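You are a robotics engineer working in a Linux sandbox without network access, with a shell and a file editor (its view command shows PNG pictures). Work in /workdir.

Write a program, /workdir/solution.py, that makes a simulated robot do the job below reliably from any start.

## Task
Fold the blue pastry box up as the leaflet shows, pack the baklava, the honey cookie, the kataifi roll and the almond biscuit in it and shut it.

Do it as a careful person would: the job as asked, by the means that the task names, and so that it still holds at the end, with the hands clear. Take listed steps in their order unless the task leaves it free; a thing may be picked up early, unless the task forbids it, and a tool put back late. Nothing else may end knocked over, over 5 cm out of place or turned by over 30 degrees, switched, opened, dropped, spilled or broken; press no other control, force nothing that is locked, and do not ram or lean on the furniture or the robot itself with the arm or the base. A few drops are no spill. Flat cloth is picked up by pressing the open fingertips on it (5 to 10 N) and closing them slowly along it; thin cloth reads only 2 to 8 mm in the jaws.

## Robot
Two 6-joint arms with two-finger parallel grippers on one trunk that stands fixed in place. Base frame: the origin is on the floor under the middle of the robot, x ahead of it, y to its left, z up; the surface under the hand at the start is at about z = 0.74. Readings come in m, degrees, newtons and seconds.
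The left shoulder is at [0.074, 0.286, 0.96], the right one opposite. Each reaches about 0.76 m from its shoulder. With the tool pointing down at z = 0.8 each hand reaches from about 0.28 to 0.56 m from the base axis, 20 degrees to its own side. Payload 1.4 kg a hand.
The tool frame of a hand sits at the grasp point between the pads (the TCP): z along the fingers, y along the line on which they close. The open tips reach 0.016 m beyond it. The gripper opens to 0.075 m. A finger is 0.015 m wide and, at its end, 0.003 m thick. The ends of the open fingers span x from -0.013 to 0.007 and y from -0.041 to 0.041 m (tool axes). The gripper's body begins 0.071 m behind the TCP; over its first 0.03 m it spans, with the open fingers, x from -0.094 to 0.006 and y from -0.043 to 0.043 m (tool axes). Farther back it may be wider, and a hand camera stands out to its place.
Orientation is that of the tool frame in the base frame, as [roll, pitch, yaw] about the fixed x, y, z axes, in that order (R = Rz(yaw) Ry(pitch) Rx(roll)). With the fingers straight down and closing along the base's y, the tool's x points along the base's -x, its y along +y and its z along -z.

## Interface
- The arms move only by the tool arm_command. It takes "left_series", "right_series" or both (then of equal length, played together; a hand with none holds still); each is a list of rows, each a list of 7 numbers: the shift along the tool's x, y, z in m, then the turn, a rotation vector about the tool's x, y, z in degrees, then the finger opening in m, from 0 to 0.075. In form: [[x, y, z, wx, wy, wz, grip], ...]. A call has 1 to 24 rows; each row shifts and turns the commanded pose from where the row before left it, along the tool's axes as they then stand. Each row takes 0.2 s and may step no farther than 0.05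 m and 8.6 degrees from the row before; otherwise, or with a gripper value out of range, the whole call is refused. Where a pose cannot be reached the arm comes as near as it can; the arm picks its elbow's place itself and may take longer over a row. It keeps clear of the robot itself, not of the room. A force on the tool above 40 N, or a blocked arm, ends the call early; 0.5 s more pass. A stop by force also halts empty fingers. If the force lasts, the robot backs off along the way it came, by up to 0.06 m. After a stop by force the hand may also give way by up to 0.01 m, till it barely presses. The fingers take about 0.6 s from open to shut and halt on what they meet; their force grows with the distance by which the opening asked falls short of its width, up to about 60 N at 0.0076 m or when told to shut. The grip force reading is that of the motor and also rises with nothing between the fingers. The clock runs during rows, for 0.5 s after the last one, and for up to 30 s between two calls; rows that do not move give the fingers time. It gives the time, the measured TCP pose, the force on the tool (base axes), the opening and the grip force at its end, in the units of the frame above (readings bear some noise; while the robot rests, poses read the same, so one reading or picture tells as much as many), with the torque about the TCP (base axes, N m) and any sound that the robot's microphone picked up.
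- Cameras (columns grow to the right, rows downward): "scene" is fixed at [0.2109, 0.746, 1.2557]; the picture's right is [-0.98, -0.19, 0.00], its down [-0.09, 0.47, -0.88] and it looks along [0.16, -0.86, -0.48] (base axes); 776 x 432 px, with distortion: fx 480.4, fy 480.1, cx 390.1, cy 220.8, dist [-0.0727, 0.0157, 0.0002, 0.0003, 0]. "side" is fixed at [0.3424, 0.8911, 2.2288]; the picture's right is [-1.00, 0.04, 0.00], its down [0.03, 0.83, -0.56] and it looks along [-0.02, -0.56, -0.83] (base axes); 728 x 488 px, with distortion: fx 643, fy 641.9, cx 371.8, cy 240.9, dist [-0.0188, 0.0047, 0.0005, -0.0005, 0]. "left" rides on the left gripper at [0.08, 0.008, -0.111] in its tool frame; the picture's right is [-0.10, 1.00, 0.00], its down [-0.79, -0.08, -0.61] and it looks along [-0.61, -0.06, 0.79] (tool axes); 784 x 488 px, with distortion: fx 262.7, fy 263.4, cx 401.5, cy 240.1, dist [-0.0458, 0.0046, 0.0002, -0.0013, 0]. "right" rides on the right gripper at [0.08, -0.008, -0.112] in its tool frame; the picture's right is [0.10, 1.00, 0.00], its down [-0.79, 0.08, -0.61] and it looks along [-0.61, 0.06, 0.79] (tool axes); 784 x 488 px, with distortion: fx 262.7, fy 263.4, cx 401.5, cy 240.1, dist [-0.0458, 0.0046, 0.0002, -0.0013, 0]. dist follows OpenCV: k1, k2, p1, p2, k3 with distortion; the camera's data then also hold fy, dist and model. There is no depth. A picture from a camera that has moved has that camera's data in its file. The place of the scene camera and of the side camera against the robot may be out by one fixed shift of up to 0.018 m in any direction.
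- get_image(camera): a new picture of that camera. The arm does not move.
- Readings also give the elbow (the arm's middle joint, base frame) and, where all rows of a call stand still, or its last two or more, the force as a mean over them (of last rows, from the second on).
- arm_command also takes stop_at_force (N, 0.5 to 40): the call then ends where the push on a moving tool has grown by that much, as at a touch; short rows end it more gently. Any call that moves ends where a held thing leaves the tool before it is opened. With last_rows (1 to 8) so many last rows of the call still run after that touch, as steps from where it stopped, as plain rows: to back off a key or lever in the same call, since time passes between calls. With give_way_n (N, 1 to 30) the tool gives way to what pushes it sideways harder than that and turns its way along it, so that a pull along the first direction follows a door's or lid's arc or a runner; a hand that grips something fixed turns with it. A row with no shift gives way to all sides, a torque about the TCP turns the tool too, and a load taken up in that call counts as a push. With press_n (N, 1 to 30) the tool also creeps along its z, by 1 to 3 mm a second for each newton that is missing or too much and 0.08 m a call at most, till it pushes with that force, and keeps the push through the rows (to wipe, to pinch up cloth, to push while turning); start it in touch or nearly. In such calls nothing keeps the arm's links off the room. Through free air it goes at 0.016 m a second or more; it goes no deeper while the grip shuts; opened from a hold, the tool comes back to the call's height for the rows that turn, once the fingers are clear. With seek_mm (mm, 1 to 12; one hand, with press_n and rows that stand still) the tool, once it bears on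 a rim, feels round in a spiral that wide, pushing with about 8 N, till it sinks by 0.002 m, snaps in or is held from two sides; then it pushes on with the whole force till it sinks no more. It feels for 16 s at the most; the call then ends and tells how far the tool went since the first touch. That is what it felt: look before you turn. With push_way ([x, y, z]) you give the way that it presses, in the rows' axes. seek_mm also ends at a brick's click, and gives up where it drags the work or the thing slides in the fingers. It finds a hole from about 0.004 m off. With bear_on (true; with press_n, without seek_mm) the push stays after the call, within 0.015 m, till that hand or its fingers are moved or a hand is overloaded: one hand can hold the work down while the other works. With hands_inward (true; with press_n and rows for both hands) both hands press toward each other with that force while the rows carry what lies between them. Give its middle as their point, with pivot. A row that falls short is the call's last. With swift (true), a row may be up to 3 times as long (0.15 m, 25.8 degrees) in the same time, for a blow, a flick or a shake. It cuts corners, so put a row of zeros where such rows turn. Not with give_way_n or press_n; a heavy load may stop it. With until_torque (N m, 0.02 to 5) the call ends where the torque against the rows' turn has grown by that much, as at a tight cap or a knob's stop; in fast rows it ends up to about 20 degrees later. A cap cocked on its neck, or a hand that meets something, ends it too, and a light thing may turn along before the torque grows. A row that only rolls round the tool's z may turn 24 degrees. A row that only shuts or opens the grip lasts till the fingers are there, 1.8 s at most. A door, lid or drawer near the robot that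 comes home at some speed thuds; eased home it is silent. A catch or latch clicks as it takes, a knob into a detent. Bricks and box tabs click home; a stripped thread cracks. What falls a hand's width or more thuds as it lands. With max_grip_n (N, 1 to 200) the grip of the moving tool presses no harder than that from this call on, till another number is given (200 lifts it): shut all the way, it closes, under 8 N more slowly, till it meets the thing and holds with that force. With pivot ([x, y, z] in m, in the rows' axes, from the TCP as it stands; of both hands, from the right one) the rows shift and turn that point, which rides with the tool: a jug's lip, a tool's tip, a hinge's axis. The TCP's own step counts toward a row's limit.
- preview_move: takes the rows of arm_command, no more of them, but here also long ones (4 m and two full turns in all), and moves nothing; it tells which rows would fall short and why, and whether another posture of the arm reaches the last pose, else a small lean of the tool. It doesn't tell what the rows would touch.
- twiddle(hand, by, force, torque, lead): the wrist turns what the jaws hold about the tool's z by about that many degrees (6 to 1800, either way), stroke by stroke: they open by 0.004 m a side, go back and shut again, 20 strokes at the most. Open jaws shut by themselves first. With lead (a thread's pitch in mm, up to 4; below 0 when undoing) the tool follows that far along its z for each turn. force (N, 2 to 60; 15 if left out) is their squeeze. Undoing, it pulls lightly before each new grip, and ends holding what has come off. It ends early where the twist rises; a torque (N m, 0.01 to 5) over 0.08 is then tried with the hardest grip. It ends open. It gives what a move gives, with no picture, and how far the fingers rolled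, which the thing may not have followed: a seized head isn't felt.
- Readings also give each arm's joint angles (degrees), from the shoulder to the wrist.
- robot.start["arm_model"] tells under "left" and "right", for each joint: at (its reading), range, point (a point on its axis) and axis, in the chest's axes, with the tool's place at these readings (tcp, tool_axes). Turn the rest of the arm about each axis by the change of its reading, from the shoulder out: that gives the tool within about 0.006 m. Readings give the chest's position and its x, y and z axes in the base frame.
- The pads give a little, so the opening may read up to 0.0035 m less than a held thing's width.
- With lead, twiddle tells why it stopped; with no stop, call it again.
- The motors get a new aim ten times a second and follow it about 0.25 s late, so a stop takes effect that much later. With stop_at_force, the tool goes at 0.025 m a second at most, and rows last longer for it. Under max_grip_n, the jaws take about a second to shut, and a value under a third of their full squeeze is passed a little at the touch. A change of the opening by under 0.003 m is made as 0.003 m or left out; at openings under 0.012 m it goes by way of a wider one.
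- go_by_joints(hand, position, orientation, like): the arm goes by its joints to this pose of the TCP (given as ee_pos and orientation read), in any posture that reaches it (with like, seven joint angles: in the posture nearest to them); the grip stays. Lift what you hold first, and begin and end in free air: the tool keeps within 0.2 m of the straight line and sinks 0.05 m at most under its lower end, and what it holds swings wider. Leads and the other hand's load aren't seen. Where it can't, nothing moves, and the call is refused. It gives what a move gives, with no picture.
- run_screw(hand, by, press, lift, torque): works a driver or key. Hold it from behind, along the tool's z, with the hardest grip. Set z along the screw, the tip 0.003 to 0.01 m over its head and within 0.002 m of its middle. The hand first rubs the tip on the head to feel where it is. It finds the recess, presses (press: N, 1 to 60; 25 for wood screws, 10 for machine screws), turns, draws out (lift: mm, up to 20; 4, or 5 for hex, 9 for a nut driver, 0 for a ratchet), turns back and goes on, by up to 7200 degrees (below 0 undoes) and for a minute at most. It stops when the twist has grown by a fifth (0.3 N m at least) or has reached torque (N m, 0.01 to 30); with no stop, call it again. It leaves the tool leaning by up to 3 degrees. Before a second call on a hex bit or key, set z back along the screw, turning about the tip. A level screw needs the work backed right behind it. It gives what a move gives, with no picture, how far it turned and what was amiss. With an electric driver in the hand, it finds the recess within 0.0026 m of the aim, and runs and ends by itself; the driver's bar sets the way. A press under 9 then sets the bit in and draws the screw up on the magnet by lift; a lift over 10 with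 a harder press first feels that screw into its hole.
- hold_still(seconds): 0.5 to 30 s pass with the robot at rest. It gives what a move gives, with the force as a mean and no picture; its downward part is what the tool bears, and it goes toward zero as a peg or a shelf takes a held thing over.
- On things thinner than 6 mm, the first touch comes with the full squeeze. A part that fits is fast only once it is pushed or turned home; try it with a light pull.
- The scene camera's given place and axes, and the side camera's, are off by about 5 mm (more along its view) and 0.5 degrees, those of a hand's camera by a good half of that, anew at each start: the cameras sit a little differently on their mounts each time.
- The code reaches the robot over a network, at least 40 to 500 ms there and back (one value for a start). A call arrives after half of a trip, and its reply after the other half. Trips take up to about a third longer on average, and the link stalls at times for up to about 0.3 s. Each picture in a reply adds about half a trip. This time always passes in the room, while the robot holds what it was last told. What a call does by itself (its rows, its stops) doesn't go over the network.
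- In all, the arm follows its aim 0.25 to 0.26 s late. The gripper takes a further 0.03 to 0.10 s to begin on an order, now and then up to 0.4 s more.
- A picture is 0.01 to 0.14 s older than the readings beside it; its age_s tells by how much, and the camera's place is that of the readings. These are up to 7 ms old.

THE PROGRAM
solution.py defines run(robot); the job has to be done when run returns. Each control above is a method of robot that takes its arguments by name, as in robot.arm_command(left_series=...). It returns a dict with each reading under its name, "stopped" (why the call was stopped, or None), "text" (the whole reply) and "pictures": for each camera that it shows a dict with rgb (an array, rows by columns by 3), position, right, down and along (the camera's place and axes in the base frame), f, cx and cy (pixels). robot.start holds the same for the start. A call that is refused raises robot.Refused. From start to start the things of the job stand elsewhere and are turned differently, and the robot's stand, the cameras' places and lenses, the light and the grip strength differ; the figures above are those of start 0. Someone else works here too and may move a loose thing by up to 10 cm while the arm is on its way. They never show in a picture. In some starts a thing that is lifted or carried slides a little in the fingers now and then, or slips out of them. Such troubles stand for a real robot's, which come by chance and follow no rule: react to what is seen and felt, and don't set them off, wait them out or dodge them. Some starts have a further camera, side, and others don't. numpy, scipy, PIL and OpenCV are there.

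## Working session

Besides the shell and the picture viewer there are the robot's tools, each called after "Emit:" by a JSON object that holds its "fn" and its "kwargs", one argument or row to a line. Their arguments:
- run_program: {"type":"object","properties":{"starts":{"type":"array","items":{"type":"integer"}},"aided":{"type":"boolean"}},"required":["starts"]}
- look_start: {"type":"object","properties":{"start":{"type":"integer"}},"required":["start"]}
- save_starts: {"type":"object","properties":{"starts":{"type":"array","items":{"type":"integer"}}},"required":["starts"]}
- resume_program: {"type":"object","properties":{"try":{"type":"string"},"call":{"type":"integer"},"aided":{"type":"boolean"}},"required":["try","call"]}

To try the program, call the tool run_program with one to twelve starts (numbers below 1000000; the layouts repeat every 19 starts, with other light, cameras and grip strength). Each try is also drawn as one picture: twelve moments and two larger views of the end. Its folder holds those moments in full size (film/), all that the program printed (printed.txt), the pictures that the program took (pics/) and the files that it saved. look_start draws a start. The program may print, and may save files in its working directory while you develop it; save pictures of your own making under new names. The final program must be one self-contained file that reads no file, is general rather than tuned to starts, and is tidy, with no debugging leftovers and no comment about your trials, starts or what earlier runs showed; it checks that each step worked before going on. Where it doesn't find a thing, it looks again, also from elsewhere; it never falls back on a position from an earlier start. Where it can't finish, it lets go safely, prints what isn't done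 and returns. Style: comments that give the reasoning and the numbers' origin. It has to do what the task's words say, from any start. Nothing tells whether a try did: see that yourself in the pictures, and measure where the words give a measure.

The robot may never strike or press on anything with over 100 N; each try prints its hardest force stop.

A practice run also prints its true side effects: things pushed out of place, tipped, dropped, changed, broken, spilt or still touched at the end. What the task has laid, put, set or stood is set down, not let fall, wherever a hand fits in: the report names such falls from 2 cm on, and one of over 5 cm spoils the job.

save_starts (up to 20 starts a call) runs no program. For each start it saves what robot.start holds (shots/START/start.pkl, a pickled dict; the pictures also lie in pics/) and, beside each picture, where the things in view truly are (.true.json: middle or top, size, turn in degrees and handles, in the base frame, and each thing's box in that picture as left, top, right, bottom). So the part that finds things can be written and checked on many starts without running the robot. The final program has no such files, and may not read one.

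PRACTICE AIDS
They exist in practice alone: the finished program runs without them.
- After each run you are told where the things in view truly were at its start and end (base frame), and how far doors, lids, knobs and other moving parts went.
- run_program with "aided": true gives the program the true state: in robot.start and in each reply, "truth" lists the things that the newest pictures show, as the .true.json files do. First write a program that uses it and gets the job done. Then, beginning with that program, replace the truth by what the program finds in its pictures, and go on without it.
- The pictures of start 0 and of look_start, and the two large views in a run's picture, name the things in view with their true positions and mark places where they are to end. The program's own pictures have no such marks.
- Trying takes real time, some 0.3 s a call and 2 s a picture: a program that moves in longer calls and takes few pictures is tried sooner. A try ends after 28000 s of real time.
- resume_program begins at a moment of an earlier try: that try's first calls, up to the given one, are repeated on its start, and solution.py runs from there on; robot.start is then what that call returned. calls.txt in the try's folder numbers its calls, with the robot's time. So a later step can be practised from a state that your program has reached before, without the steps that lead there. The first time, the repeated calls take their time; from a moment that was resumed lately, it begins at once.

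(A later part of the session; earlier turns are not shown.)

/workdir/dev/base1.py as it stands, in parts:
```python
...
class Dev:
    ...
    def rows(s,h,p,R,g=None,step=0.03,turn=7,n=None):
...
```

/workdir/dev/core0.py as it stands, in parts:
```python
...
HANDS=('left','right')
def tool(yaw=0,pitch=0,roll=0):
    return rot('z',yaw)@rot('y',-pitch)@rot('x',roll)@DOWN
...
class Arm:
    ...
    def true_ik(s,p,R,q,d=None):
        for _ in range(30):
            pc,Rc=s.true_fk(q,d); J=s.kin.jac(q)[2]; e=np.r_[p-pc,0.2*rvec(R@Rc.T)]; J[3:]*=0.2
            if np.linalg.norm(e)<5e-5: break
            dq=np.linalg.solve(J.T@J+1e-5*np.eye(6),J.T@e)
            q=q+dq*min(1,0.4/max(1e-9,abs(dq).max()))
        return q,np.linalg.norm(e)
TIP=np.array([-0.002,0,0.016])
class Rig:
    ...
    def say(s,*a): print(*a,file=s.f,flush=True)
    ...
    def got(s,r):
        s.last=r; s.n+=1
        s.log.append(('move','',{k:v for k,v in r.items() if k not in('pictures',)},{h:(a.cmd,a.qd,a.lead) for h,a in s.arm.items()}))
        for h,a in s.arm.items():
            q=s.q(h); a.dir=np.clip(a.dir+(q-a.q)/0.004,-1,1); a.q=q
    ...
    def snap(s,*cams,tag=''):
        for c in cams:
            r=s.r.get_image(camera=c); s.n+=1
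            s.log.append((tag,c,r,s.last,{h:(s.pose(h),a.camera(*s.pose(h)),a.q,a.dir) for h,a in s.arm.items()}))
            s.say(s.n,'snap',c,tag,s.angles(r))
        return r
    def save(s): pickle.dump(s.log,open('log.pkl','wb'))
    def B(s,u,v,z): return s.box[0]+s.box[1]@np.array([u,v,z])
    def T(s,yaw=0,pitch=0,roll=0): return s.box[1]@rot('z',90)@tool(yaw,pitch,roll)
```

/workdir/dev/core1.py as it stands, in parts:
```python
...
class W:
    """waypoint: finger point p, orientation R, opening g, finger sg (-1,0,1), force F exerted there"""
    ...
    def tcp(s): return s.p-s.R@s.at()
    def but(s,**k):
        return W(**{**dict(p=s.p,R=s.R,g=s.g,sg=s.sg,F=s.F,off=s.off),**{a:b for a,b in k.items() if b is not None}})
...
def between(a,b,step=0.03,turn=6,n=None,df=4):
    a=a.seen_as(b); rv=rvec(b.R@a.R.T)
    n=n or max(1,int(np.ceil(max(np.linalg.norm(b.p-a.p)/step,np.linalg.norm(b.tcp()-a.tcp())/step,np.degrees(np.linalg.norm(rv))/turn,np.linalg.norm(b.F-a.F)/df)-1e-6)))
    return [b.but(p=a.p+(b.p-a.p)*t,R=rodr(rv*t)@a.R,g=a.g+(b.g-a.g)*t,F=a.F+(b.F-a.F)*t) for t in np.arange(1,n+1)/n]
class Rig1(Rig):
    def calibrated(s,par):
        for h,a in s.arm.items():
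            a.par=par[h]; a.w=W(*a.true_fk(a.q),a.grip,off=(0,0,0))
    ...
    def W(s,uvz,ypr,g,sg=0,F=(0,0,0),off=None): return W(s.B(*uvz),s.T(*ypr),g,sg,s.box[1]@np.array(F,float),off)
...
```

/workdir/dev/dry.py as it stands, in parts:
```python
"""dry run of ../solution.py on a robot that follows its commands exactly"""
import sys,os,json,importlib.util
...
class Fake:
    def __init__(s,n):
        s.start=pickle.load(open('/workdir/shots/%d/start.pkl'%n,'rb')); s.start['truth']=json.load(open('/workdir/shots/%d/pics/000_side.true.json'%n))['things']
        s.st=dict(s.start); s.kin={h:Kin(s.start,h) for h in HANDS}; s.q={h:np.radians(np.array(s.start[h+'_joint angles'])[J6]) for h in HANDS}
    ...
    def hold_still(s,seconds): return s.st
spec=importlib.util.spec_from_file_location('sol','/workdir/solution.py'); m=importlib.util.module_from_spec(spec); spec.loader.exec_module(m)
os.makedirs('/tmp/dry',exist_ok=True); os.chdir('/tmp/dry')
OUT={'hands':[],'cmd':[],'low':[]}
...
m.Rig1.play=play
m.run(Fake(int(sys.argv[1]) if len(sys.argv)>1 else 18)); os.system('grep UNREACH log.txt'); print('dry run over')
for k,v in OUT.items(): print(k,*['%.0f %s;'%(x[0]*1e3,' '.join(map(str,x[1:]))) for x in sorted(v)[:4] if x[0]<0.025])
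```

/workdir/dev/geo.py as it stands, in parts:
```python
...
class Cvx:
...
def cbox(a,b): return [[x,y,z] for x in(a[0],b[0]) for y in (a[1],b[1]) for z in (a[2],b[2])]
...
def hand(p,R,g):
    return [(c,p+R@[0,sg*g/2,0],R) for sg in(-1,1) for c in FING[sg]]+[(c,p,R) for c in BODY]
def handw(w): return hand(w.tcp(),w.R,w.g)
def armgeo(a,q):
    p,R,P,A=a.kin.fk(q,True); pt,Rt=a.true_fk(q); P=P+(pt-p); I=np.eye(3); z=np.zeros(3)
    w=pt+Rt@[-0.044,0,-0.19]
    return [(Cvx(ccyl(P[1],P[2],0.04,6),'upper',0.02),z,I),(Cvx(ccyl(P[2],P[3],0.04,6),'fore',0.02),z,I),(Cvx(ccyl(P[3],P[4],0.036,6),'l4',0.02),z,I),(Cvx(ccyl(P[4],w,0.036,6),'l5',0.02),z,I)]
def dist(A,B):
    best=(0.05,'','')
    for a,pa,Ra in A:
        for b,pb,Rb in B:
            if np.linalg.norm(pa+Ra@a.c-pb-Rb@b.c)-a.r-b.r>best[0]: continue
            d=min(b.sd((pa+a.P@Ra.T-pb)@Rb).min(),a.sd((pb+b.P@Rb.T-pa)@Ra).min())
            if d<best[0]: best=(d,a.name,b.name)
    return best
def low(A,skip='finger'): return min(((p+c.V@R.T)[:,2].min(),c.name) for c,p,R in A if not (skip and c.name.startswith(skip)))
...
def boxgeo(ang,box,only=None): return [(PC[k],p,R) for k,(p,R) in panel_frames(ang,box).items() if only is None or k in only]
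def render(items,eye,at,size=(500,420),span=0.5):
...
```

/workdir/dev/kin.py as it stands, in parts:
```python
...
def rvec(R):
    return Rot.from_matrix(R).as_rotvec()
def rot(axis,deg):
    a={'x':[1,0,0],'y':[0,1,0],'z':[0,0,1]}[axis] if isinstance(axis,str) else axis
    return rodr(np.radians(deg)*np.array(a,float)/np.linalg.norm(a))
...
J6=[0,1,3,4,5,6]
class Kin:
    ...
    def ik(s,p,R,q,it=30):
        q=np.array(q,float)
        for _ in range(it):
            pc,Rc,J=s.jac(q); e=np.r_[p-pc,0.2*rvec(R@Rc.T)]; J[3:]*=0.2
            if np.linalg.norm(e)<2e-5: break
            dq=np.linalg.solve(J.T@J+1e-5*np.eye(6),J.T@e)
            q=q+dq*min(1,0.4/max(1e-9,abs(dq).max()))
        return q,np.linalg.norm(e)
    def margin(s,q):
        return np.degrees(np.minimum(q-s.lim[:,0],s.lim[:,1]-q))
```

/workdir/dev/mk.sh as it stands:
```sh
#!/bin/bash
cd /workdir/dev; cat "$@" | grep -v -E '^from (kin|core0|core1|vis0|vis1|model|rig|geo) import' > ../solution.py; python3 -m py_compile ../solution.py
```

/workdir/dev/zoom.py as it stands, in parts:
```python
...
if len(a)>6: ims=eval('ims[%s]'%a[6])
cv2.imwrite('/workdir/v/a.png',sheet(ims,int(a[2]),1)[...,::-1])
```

```bash
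cd /workdir; cat runs/034*/log.txt | cut -c1-130 | grep -v -E '^[0-9]+  [lr] |press |snap right  $| back '
```

```text
4 lift r [119 -74  33] e [-9  0 -5] F [ 0  0 -2] w40  rfe=12
5 off r [154 -75   4] e [-1 -1  1] F [0 1 1] w40  rfe=12
7 snap right rest  rfe=12
8 under r [126 -76  28] e [ 4 -2 -2] F [ 1 -1 -2] w40  rfe=50
9 hold 2 r [ 95 -75  35] e [ 3 -1 -1] F [ 1 -2  1] w40  rfe=97
13 snap right rest  rfe=53
14 hold 4 r [ 95 -74  35] e [ 3  0 -1] F [2 1 0] w40  rfe=96
18 snap right rest  rfe=55
19 hold 8 r [ 96 -75  34] e [ 4 -1 -2] F [ 3 -1 -1] w40  rfe=94
23 snap right rest  rfe=55
24 hold 15 r [ 96 -75  34] e [ 4 -1 -2] F [1 0 2] w40  rfe=95
28 snap right rest  rfe=56
29 hold 30 r [ 96 -75  35] e [ 4 -1 -2] F [ 1 -3  0] w40  rfe=95
33 snap right rest  rfe=56
34 hold 60 r [ 96 -74  34] e [ 4  0 -2] F [ 2 -1  1] w40  rfe=95
39 snap right rest  rfe=58
40 hold 120 r [ 95 -73  34] e [ 3  1 -2] F [2 2 0] w40  rfe=98
47 snap right rest  rfe=59
49 snap right rest  rfe=59
51 snap right rest  box(0.408 -0.045 0.741 y-98 t0) rfe=59
52 hold 0 r [ 66 -74   6] e [ 4  0 -1] F [ 1 -1  1] w40  rfe=171
56 snap right rest  rfe=93
57 hold 2 r [ 64 -73   8] e [1 1 1] F [ 1 -1  2] w40  rfe=169
61 snap right rest  rfe=98
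62 hold 4 r [ 64 -72   7] e [1 2 0] F [1 0 1] w40  rfe=170
66 snap right rest  rfe=102
67 hold 8 r [ 65 -73   9] e [2 1 2] F [1 0 1] w40  rfe=167
71 snap right rest  rfe=102
72 hold 15 r [ 65 -72   8] e [2 2 1] F [0 0 2] w40  rfe=169
76 snap right rest  rfe=102
77 hold 30 r [ 66 -74   7] e [3 0 0] F [1 1 1] w40  rfe=170
81 snap right rest  rfe=103
82 hold 60 r [ 65 -73   9] e [2 1 2] F [1 0 2] w40  rfe=167
87 snap right rest  rfe=103
91 unfold 100 r [ 92 -76  37] e [ 0 -2 -1] F [-2  1  0] w40  rfe=93
94 snap right rest  rfe=92
95 unfold 80 r [105 -76  37] e [ 0 -2 -1] F [-1  2  0] w40  rfe=77
98 snap right rest  rfe=83
99 unfold 60 r [117 -76  33] e [ 0 -2 -1] F [-2  2 -1] w40  rfe=59
102 snap right rest  rfe=83
103 unfold 30 r [130 -77  18] e [-1 -3 -2] F [ 1 -2  2] w40  rfe=29
106 snap right rest  rfe=58
```

```bash
cd /workdir/dev; cat > e21.py <<'E'
def body(d):
    out=[]
    def prev(h,poses):
        p0,R0=d.arm[h].cmd; rows=[]
        for p,R in poses:
            rows.append([*map(float,R0.T@(p-p0)),*map(float,np.degrees(rvec(R0.T@R))),0.04]); p0,R0=p,R
        r=d.r.preview_move(**{h+'_series':rows}); out.append((h,poses,{k:v for k,v in r.items() if k!='pictures'})); return r['text']
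    for ypr in ((0,0,0),(0,20,0),(0,40,0),(90,20,0),(90,20,-30),(45,30,0)):
        for y in (-0.05,-0.2):
            for z in (0.745,0.80,0.86,0.92):
                R=tool(*ypr); t=prev('right',[(np.array([0.42,y-0.1,0.95])-R@TIP,R),(np.array([0.42,y,z])-R@TIP,R),(np.array([0.12,y,z])-R@TIP,R)])
                d.say(ypr,y,z,t[:330].replace('\n',' '))
    for ypr in ((0,0,0),(90,30,0)):
        for dx,dz in ((0,0),(0.05,0),(0.1,0),(0,-0.05),(0.05,-0.1),(0.05,-0.15),(0.15,-0.1)):
            R=tool(*ypr); c=d.arm['left'].cmd[0]+[dx,0,dz]
            t=prev('right',[(c+[0,-0.3,0],R),(c+[0,0.1,0],R)]); d.say(ypr,dx,dz,t[:330].replace('\n',' '))
    pickle.dump(out,open('prev.pkl','wb'))
E
./mk.sh kin.py core0.py core1.py run18.py e21.py
```

```text
(no output)
```

Emit:
{"fn": "run_program", "kwargs": {
  "starts": [18],
  "aided": true
}}

```text
start 18: the program ran to its end; ended at 5 s after 62 calls; force stops 0; side effects: none; picture: runs/035_start18/film.png
truly, at the start (base frame, m): blue pastry box middle [0.408, -0.043, 0.741], turned -97.0 degrees; baklava middle [0.404, 0.317, 0.759], turned -5.0 degrees; blue pastry box inside top [0.412, -0.043, 0.742], turned -97.0 degrees; honey cookie middle [0.416, 0.392, 0.759], turned -12.0 degrees; kataifi roll middle [0.54, -0.393, 0.759], turned -2.0 degrees; almond biscuit middle [0.536, -0.318, 0.759], turned 5.0 degrees; blue pastry box right front ear middle [0.316, -0.153, 0.741], turned to -0.0 degrees (shut 90.0, open 0.0); blue pastry box right outer wall middle [0.392, -0.168, 0.741], turned to 0.0 degrees (shut 90.0, open 0.0); blue pastry box front wall middle [0.331, -0.033, 0.741], turned to 0.0 degrees (shut 90.0, open 0.0); blue pastry box right wall top middle [0.388, -0.195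, 0.741], turned to 0.0 degrees (shut 90.0, open 0.0); blue pastry box left front ear middle [0.348, 0.088, 0.741], turned to -0.0 degrees (shut 90.0, open 0.0); blue pastry box right inner wall middle [0.385, -0.221, 0.741], turned to 0.0 degrees (shut 90.0, open 0.0); blue pastry box right back ear middle [0.469, -0.173, 0.741], turned to 0.0 degrees (shut 90.0, open 0.0); blue pastry box left outer wall middle [0.424, 0.082, 0.741], turned to 0.0 degrees (shut 90.0, open 0.0); blue pastry box left wall top middle [0.428, 0.109, 0.741], turned to 0.0 degrees (shut 90.0, open 0.0); blue pastry box back wall middle [0.486, -0.053, 0.741], turned to -0.0 degrees (shut 90.0, open 0.0)
truly, at the end (base frame, m): blue pastry box middle [0.408, -0.043, 0.741], turned -97.0 degrees; baklava middle [0.404, 0.317, 0.759], turned -5.0 degrees; blue pastry box inside top [0.412, -0.043, 0.742], turned -97.0 degrees; honey cookie middle [0.416, 0.392, 0.759], turned -12.0 degrees; kataifi roll middle [0.54, -0.393, 0.759], turned -2.0 degrees; almond biscuit middle [0.536, -0.318, 0.759], turned 5.0 degrees; blue pastry box right front ear middle [0.316, -0.153, 0.741], turned to -0.0 degrees (shut 90.0, open 0.0); blue pastry box right outer wall middle [0.392, -0.168, 0.741], turned to 0.0 degrees (shut 90.0, open 0.0); blue pastry box front wall middle [0.331, -0.033, 0.741], turned to 0.0 degrees (shut 90.0, open 0.0); blue pastry box right wall top middle [0.388, -0.195, 0.741], turned to 0.0 degrees (shut 90.0, open 0.0); blue pastry box left front ear middle [0.348, 0.088, 0.741], turned to -0.0 degrees (shut 90.0, open 0.0); blue pastry box right inner wall middle [0.385, -0.221, 0.741], turned to 0.0 degrees (shut 90.0, open 0.0); blue pastry box right back ear middle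 [0.469, -0.173, 0.741], turned to 0.0 degrees (shut 90.0, open 0.0); blue pastry box left outer wall middle [0.424, 0.082, 0.741], turned to 0.0 degrees (shut 90.0, open 0.0); blue pastry box left wall top middle [0.428, 0.109, 0.741], turned to 0.0 degrees (shut 90.0, open 0.0); blue pastry box back wall middle [0.486, -0.053, 0.741], turned to -0.0 degrees (shut 90.0, open 0.0)
truly, parts that move: blue pastry box right front ear turns from 90 (shut) to 0 (open) degrees: -0 at the start, -0 to -0 on the way, -0 at the end; blue pastry box right outer wall turns from 90 (shut) to 0 (open) degrees: 0 at the start, 0 to 0 on the way, 0 at the end; blue pastry box front wall turns from 90 (shut) to 0 (open) degrees: 0 at the start, 0 to 0 on the way, 0 at the end; blue pastry box right wall top turns from 90 (shut) to 0 (open) degrees: 0 at the start, 0 to 0 on the way, 0 at the end; blue pastry box left front ear turns from 90 (shut) to 0 (open) degrees: -0 at the start, -0 to -0 on the way, -0 at the end; blue pastry box right inner wall turns from 90 (shut) to 0 (open) degrees: 0 at the start, 0 to 0 on the way, 0 at the end; blue pastry box right back ear turns from 90 (shut) to 0 (open) degrees: 0 at the start, 0 to 0 on the way, 0 at the end; blue pastry box left outer wall turns from 90 (shut) to 0 (open) degrees: 0 at the start, 0 to 0 on the way, 0 at the end
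```

```bash
cd /workdir; head -3 runs/035*/log.txt; tail -2 runs/035*/log.txt; wc -l runs/035*/log.txt
```

```text
(0, 0, 0) -0.05 0.745 right hand would fall short: row 3 (row 3: the arm would meet the robot's body; short by 0.051 m and 0.0 degrees; no clear posture reaches the last pose from here)
(0, 0, 0) -0.05 0.8 right hand would fall short: row 3 (row 3: the arm would meet the robot's body; short by 0.054 m and 0.0 degrees; no clear posture reaches the last pose from here)
(0, 0, 0) -0.05 0.86 right hand would fall short: row 3 (row 3: the arm would meet the other arm; short by 0.147 m and 0.0 degrees; another posture of the arm reaches the last pose)
(90, 30, 0) 0.05 -0.15 right hand would fall short: row 2 (row 2: the arm would meet the other arm; short by 0.206 m and 0.0 degrees; no clear posture reaches the last pose from here)
(90, 30, 0) 0.15 -0.1 right hand would fall short: row 2 (row 2: the arm would meet the other arm; short by 0.161 m and 0.0 degrees; no clear posture reaches the last pose from here)
62 runs/035_start18/log.txt
```

```bash
cd /workdir/dev; cat > pv.py <<'E'
from geo import *
import re,glob
L=pickle.load(open(glob.glob('../runs/035*/prev.pkl')[0],'rb')); st=pickle.load(open('../shots/18/start.pkl','rb'))
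lp=(np.array(st['left_ee_pos']),Rot.from_euler('xyz',st['left_orientation'],degrees=True).as_matrix()); print(lp[0])
A={h:Arm(st,h) for h in HANDS}; ql=np.radians(np.array(st['left_joint angles'])[J6]); GL=hand(*lp,0.075)+armgeo(A['left'],ql)
for x0,z0,z1 in ((0.15,0.85,0.92),):
  beam=[(Cvx(cbox((-0.1,-0.45,z0),(x0,0.45,z1)),'beam',0.01),np.zeros(3),np.eye(3))]
  for h,poses,r in L:
    m=re.search(r'row (\d): (.*?); short by ([\d.]+) m and ([\d.]+)',r['text'])
    if not m or int(m[1])!=len(poses): print('--',r['text'][:100]); continue
    p,R=poses[-1]; u=poses[-2][0]-p; p=p+u/np.linalg.norm(u)*float(m[3])
    q,e=A[h].kin.ik(p,R,np.radians([40,50,90,60,90,0])); G=hand(p,R,0.04)+armgeo(A[h],q)
    if 'body' in m[2]:
        cam=np.vstack([pp+c.V@RR.T for c,pp,RR in G if c.name=='cam'])
        print('B tip',np.round(p+R@TIP,3),'cam xmin %.3f z %.3f..%.3f'%(cam[:,0].min(),cam[:,2].min(),cam[:,2].max()),'%.3f %s %s'%dist(G,beam))
    elif 'other' in m[2]: print('A %.3f %s %s'%dist(G,GL))
    else: print('?',m[2][:50])
E
python3 pv.py
```

```text
[0.2538 0.0959 0.9966]
B tip [ 0.171 -0.05   0.745] cam xmin 0.062 z 0.864..0.901 -0.035 cam beam
B tip [ 0.174 -0.05   0.8  ] cam xmin 0.065 z 0.919..0.956 -0.001 cam beam
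A 0.021 l5 finger-1_3
A 0.030 l5 finger-1_3
B tip [ 0.192 -0.2    0.745] cam xmin 0.083 z 0.864..0.901 -0.035 cam beam
B tip [ 0.174 -0.2    0.8  ] cam xmin 0.065 z 0.919..0.956 -0.001 cam beam
-- every row is in reach
-- every row is in reach
B tip [ 0.309 -0.05   0.745] cam xmin 0.153 z 0.820..0.867 0.003 cam beam
B tip [ 0.195 -0.05   0.8  ] cam xmin 0.039 z 0.875..0.922 -0.035 cam beam
A 0.020 l4 finger-1_3
A 0.032 l5 finger-1_3
B tip [ 0.311 -0.2    0.745] cam xmin 0.155 z 0.820..0.867 0.005 cam beam
B tip [ 0.217 -0.2    0.8  ] cam xmin 0.061 z 0.875..0.922 -0.035 cam beam
B tip [ 0.173 -0.2    0.86 ] cam xmin 0.017 z 0.935..0.982 -0.007 finger-1_3 beam
B tip [ 0.134 -0.2    0.92 ] cam xmin -0.022 z 0.995..1.042 -0.003 finger-1_0 beam
B tip [ 0.331 -0.05   0.745] cam xmin 0.147 z 0.766..0.818 0.013 upper beam
B tip [ 0.333 -0.05   0.8  ] cam xmin 0.149 z 0.821..0.873 -0.000 cam beam
A 0.024 l4 finger-1_3
A 0.029 body finger-1_3
B tip [ 0.331 -0.2    0.745] cam xmin 0.147 z 0.766..0.818 0.023 upper beam
B tip [ 0.334 -0.2    0.8  ] cam xmin 0.150 z 0.821..0.873 0.001 cam beam
B tip [ 0.217 -0.2    0.86 ] cam xmin 0.033 z 0.881..0.933 -0.035 cam beam
B tip [ 0.16 -0.2   0.92] cam xmin -0.024 z 0.941..0.993 -0.000 finger-1_0 beam
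B tip [ 0.227 -0.05   0.745] cam xmin 0.205 z 0.820..0.867 0.019 upper beam
B tip [ 0.225 -0.05   0.8  ] cam xmin 0.203 z 0.875..0.922 0.020 finger1_3 beam
B tip [ 0.205 -0.05   0.86 ] cam xmin 0.183 z 0.935..0.982 0.009 body beam
-- every row is in reach
B tip [ 0.227 -0.2    0.745] cam xmin 0.205 z 0.820..0.867 0.022 finger1_3 beam
B tip [ 0.225 -0.2    0.8  ] cam xmin 0.203 z 0.875..0.922 0.020 finger1_3 beam
B tip [ 0.205 -0.2    0.86 ] cam xmin 0.183 z 0.935..0.982 0.009 body beam
-- every row is in reach
B tip [ 0.261 -0.05   0.745] cam xmin 0.164 z 0.794..0.858 -0.019 motor beam
B tip [ 0.262 -0.05   0.8  ] cam xmin 0.165 z 0.849..0.913 0.008 motor beam
B tip [ 0.217 -0.05   0.86 ] cam xmin 0.120 z 0.909..0.973 -0.015 body beam
-- every row is in reach
? joint 3 at its end (1 is at the shoulder)
B tip [ 0.262 -0.2    0.8  ] cam xmin 0.165 z 0.849..0.913 0.008 motor beam
B tip [ 0.217 -0.2    0.86 ] cam xmin 0.120 z 0.909..0.973 -0.015 body beam
B tip [ 0.178 -0.2    0.92 ] cam xmin 0.081 z 0.969..1.033 -0.002 finger1_0 beam
B tip [ 0.276 -0.05   0.745] cam xmin 0.139 z 0.794..0.844 0.009 cam beam
B tip [ 0.238 -0.05   0.8  ] cam xmin 0.101 z 0.849..0.899 -0.035 cam beam
B tip [ 0.199 -0.05   0.86 ] cam xmin 0.062 z 0.909..0.959 -0.011 cam beam
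-- every row is in reach
B tip [ 0.278 -0.2    0.745] cam xmin 0.141 z 0.794..0.844 0.009 cam beam
B tip [ 0.238 -0.2    0.8  ] cam xmin 0.101 z 0.849..0.899 -0.035 cam beam
B tip [ 0.232 -0.2    0.86 ] cam xmin 0.095 z 0.909..0.959 -0.011 cam beam
B tip [ 0.223 -0.2    0.92 ] cam xmin 0.086 z 0.969..1.019 0.013 upper beam
A 0.037 body finger-1_3
A 0.011 body finger-1_3
? joint 4 at its end (1 is at the shoulder)
A 0.037 finger1_3 finger-1_2
A 0.012 l5 finger-1_4
A 0.003 l4 finger-1_3
? joint 4 at its end (1 is at the shoulder)
A -0.006 finger-1_3 finger-1_4
A 0.014 finger-1_3 finger-1_4
A 0.007 finger1_3 body
A -0.013 body finger-1_3
A -0.007 finger1_4 finger-1_0
A 0.026 body finger-1_0
A 0.010 motor finger-1_3
```

```bash
cd /workdir/dev; cat > core2.py <<'E'
from core1 import *
import os,glob
SIDE={1:'right',-1:'left'}
MIR=np.diag([-1.,1,1]); FLIP=np.diag([1.,-1,1])
def T0(yaw=0,pitch=0,roll=0): return rot('z',90)@tool(yaw,pitch,roll)
def cs(a): return np.cos(np.radians(a)),np.sin(np.radians(a))
def steps(a,b,d): return np.linspace(a,b,int(abs(b-a)/d+0.999)+1)[1:]
class Rig2(Rig1):
    ang={}
    def way(s,side,uvz,ypr,g=0,sg=0,F=(0,0,0),off=None,n=1,ang=None):
        R=T0(*ypr) if len(np.shape(ypr))==1 else ypr; p=np.array(uvz,float); F=np.array(F,float)
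        if side<0: R=MIR@R@FLIP; p=MIR@p; F=MIR@F; sg=-sg
        w=W(s.B(*p),s.box[1]@R,g,sg,s.box[1]@F,off); w.n=n; w.ang=ang; return w
    def path(s,h,ws,step=0.045,turn=8):
        out=[]; w=s.arm[h].w
        for x in ws:
            seg=between(w,x,step,turn)
            if len(seg)<getattr(x,'n',1): seg=between(w,x,n=x.n)
            seg[-1].ang=getattr(x,'ang',None); out+=seg; w=x
        return out
    def move(s,*a,tag='',**kw):
        s.play({SIDE[k]:s.path(SIDE[k],ws) for k,ws in zip(a[::2],a[1::2])},tag=tag,**kw)
    def wait(s,t): s.got(s.r.hold_still(seconds=t))
    def here(s,side,d=(0,0,0),F=(0,0,0),g=None,n=1):
        w=s.arm[SIDE[side]].w; m=MIR if side<0 else np.eye(3)
        w=w.but(p=w.p+s.box[1]@m@np.array(d,float),F=s.box[1]@m@np.array(F,float),g=g); w.n=n; return w
    def keep(s,name):
        s.say('KEEP',name,s.n)
        pickle.dump(({k:v for k,v in s.__dict__.items() if k not in('r','f','log','last','arm')},{h:{k:v for k,v in a.__dict__.items() if k not in('kin','w')}|{'w':a.w.__dict__} for h,a in s.arm.items()}),open('ck_%s.pkl'%name,'wb'))
    def restore(s,run,name):
        D,A=pickle.load(open(glob.glob('/workdir/runs/%s*'%run)[0]+'/ck_%s.pkl'%name,'rb')); s.__dict__.update(D)
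        for h,a in A.items():
            w=W.__new__(W); w.__dict__.update(a.pop('w')); s.arm[h].__dict__.update(a); s.arm[h].w=w
def where(d,cam='side'):
    r=d.snap(cam); t=[t for t in r['truth'] if t['name']=='blue pastry box'][0]; a=np.radians(t['yaw']); num=den=0
    for x in r['truth']:
        if 'axis' in x and x['name'].endswith(('outer wall','front wall','back wall')) and 'blue' in x['name']:
            k=x['name'][16:]; r0=np.array({'left outer wall':(-0.1005,0),'right outer wall':(0.1005,0),'front wall':(0,-0.0535),'back wall':(0,0.0535)}[k])
            r0=rot('z',t['yaw'])[:2,:2]@r0; e=np.array(x['pivot'][:2])-t['centre'][:2]-r0; num+=r0[0]*e[1]-r0[1]*e[0]; den+=r0@r0
    d.box=(np.r_[t['centre'][:2],0.74],rot('z',np.degrees(a+num/(den+0.01))))
E
cat > run2.py <<'E'
def run(robot):
    d=Rig2(robot); d.calibrated(pickle.load(open('/workdir/dev/par18.pkl','rb')))
    d.box=(np.array([0.408,-0.043,0.74]),rot('z',-97)); d.ang={}
    try: body(d)
    except RuntimeError as e: print(e)
    finally: d.save()
E
cat > prim.py <<'E'
def hold(d,k,u,v,N=13,ypr=(90,40,0),g=0,top=0.03):
    H=lambda z,F=0,n=1: d.way(k,(u,v,z),ypr,g,0,(0,0,-F),n=n)
    return [H(top),H(0.010),H(0.002,n=2),H(0.002,N)]
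def unhold(d,k,up=0.03): return [d.here(k),d.here(k,(0,0,up))]
class Flap:
    """a flap seen along its hinge: o the hinge point, out the flat flap's direction, yaw the hand's, sg the outer finger"""
    def __init__(s,d,k,o,out,length,g=0.04):
        s.d,s.k,s.o,s.out,s.L,s.g=d,k,np.array([*o,0.0008]),np.array([*out,0.]),length,g
        s.yaw,s.sg=(0,-1) if out[0] else (90,1)
    def at(s,a,r,roll,pitch=5,fr=0,fn=0,g=None,n=1,dz=0,ang=None):
        c,sn=cs(a); e=s.out*c+[0,0,sn]
        return s.d.way(s.k,s.o+r*e+[0,0,dz],(s.yaw,pitch,-s.sg*roll),s.g if g is None else g,s.sg,-fr*e-[0,0,fn],n=n,ang=ang)
    def plant(s,pitch=5):
        P=lambda z,fn=0,n=1: s.at(0,s.L+0.003,5,pitch,0,fn,n=n,dz=z-0.0008)
        return [P(0.025),P(0.007),P(0,n=2),P(0,4)]
    def pick(s,pitch=5,push=6,bite=5):
        r=s.L-0.002; P=lambda a,fr,fn=0,n=1: s.at(a,r,5,pitch,fr,fn,n=n,dz=-0.0008)
        return [P(0,push,3,4),P(0,bite,1.5),P(0,bite),P(6,bite),P(16,bite),P(26,bite),P(34,bite),P(38,1)]
    def under(s,pitch=5,roll=30,top=50):
        L=s.L
        return [s.at(36,L+0.008,8,pitch),s.at(20,L+0.013,20,pitch),s.at(3,L+0.01,roll,pitch),s.at(2,L+0.002,roll,pitch),s.at(3,L-0.005,roll,pitch)]+[s.at(a,L-0.009,roll,pitch,1) for a in steps(-2,top,11)]
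def ear_way(d,k,sv,th,ph,pitch,g,a=0.030,b=0.022,sg=-1,F=(0,0,0),n=1):
    c,s=cs(th); nn=np.array([0,sv*c,s]); m=np.array([0,-sv*s,c]); c,s=cs(ph); e=np.array([c,0,0])+s*m; o=np.array([s,0,0])-c*m
    c,s=cs(th-sv*pitch); z=-e*c-nn*s; R=np.array([np.cross(-o,z),-o,z]).T
    pre=('r' if k>0 else 'l')+('be' if sv>0 else 'fe')
    return d.way(k,np.array([0.0983,sv*0.0535,0.0008])+b*nn+a*e+0.0008*o*(-sg),R,g,sg,F,off=(-0.002,0,0.007),n=n,ang={'bw' if sv>0 else 'fw':th,pre:ph})
def back_wall_1(d):
    f=Flap(d,1,(0.0983,0.073),(1,0),0.049)
    d.move(-1,[d.way(-1,(0.12,0.0,0.12),(90,40,0))]+hold(d,-1,0.05,0.02),1,[d.way(1,(0.16,0.073,0.1),(0,5,5),0.04,-1)]+f.plant(),tag='plant')
    d.move(1,f.pick(),tag='pick')
    d.move(1,f.under(top=58),tag='under')
    d.move(1,[ear_way(d,1,1,0,60,5,0.04),ear_way(d,1,1,0,60,5,0.0,n=4),ear_way(d,1,1,0,60,5,0.0,n=3)],tag='pinch',max_grip_n=15)
    d.move(1,[ear_way(d,1,1,th,60,5+th*0.33,0) for th in steps(0,88,8)],tag='raise'); d.snap('scene'); d.wait(2)
    d.move(1,[ear_way(d,1,1,th,50,5+th*0.33,0) for th in steps(88,50,12)],tag='ease')
    d.move(1,[ear_way(d,1,1,50,45,21,0.03,sg=0,n=3),ear_way(d,1,1,50,45,21,0.03,a=0.07,b=0.04,sg=0)],tag='open'); d.ang.update(bw=48,rbe=30)
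def back_wall_2(d):
    def P(th,u=0.086,r=0.041,gap=0.006,F=0):
        c,s=cs(th); m=np.array([0,-s,c]); roll=np.interp(th,[100,160],[52,35])
        return d.way(1,np.array([u,0.0535,0.0008])+r*np.array([0,c,s])-np.interp(th,[130,170],[gap,0.001])*m,(0,0,roll),0,0,F*m,off=(0.0015,0,0.013),ang={'bw':max(th,48)})
    d.move(-1,unhold(d,-1)+hold(d,-1,0.178,0,15,g=0.07),1,[d.way(1,(0.19,0.06,0.09),(0,5,45)),P(32,0.17,0.06),P(32,0.12),P(35)],tag='enter')
    d.move(1,[P(th,F=th/60) for th in steps(35,172,9)],tag='over'); d.snap('scene'); d.wait(6)
    d.move(1,[P(th) for th in steps(172,80,14)],tag='back'); d.ang.update(bw=100,rbe=10)
    d.move(1,[P(75,0.17,0.06)],tag='out')
E
cat > e22.py <<'E'
def body(d):
    back_wall_1(d); d.snap('scene'); d.keep('b1')
    back_wall_2(d); d.snap('scene','side'); d.keep('b2')
E
cat > dry2.py <<'E'
"""dry run of ../solution.py on a robot that follows its commands exactly"""
import sys,os,json,importlib.util
from geo import *
class Fake:
    def __init__(s,n):
        s.start=pickle.load(open('/workdir/shots/%d/start.pkl'%n,'rb')); s.start['truth']=json.load(open('/workdir/shots/%d/pics/000_side.true.json'%n))['things']; s.st=dict(s.start)
    def arm_command(s,**k): return s.st|{'text':'','stopped':None}
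    def get_image(s,camera): return s.st|{'pictures':{}}
    def hold_still(s,seconds): TT[0]+=seconds; return s.st
TT=[0]
spec=importlib.util.spec_from_file_location('sol','/workdir/solution.py'); m=importlib.util.module_from_spec(spec); spec.loader.exec_module(m)
os.makedirs('/tmp/dry',exist_ok=True); os.chdir('/tmp/dry')
if hasattr(m,'where'): m.where=lambda d,*a:None
orig=m.Rig1.play; I=np.eye(3); Z=np.zeros(3)
SLAB=[(Cvx(cbox((-0.1,-0.45,0.7),(0.152,0.45,0.85)),'slab',0.02),Z,I)]
SHOW=sys.argv[1].split(',') if len(sys.argv)>1 else []; IM=[]
def play(s,paths,tag='',**k):
    w={h:s.arm[h].w for h in HANDS}; n=max(map(len,paths.values())); q={h:s.arm[h].qd for h in HANDS}; TT[0]+=n*0.2+0.7
    res={}; ang=dict(s.ang)
    def note(key,v,lim):
        if v[0]<lim: res[key]=min(res.get(key,(9,)),(*v,i))
    for i in range(n):
        for h in paths:
            w[h]=paths[h][min(i,len(paths[h])-1)]; ang.update(getattr(w[h],'ang',None) or {}); q[h]=s.arm[h].true_ik(w[h].tcp(),w[h].R,q[h])[0]
        if i%2 and i<n-1: continue
        G={h:handw(w[h])+armgeo(s.arm[h],q[h]) for h in HANDS}; note('hands',dist(*G.values()),0.03); BG=boxgeo(ang,s.box)
        for h in HANDS:
            lo=low(G[h]); note('low'+h[0],(lo[0]-0.74,lo[1]),0.012)
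            if h in paths: note('slab'+h[0],dist([g for g in G[h] if g[0].name not in('cam','upper','stalk')],SLAB),0.028); note('slabcam'+h[0],dist([g for g in G[h] if g[0].name=='cam'],SLAB),0.006); note('marg'+h[0],(s.arm[h].kin.margin(q[h]).min()/1e3,),0.006)
            for b in BG: note(h[0]+':'+b[0].name,dist([g for g in G[h] if not g[0].name.endswith('_0')],[b]),0.002)
    if tag in SHOW: IM.append(np.hstack([render([((255,160,90),BG),((90,200,90),G['left']),((120,120,230),G['right'])],s.box[1]@e,s.B(0,0,0.07),(420,340),0.5) for e in((0.3,-1,0.5),(1,0,0.05),(0,-0.01,1))]))
    try: orig(s,paths,tag=tag,**k)
    finally:
        if any(np.linalg.norm(a.w.F)>2 for a in s.arm.values()): note('cmd',dist(*[hand(*a.cmd,a.w.g) for a in s.arm.values()]),0.03)
        if res: print(tag,'(%d):'%n,*['%s %.0f %s;'%(k,v[0]*1e3,' '.join(str(x) for x in v[1:] if x!=k.split(':')[-1]).replace('finger','f')) for k,v in res.items()])
m.Rig1.play=play
m.run(Fake(18)); os.system('grep UNREACH log.txt'); print('dry run over, %.0f s'%TT[0])
if IM: cv2.imwrite('/workdir/v/a.png',np.vstack(IM))
E
cat > mk2.sh <<'E'
#!/bin/bash
cd /workdir/dev; cat kin.py core0.py core1.py core2.py run2.py prim.py "$@" | grep -v -E '^from (kin|core0|core1|core2|vis0|vis1|model|rig|geo) import' > ../solution.py; python3 -m py_compile ../solution.py
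E
chmod +x mk2.sh; ./mk2.sh e22.py; time python3 dry2.py raise,enter,over
```

```text
pinch (8): r:rbe -1 f1_1 4;
raise (11): r:rbe -1 f1_1 0; r:rlw -12 body 10; l:l -9 body 10; l:tf -3 l4 10; l:llw -9 body 10; r:l -2 f1_4 10;
ease (5): r:rbe -1 f1_1 4; r:rlw -1 f-1_4 2;
enter (15): r:bw -0 f1_1 8; r:rbe -1 f1_1 8; r:rlw -11 body 8;
over (16): r:bw -2 f1_1 0; r:l 1 f1_1 2; r:rbe -2 f-1_1 2; r:rlw -12 body 4;
back (7): r:bw -0 f-1_1 6; r:rbe -2 f-1_1 6; r:l 1 f1_1 6; r:rlw -11 body 6;
dry run over, 39 s
real	0m2.733s
user	0m2.828s
sys	0m0.047s
```

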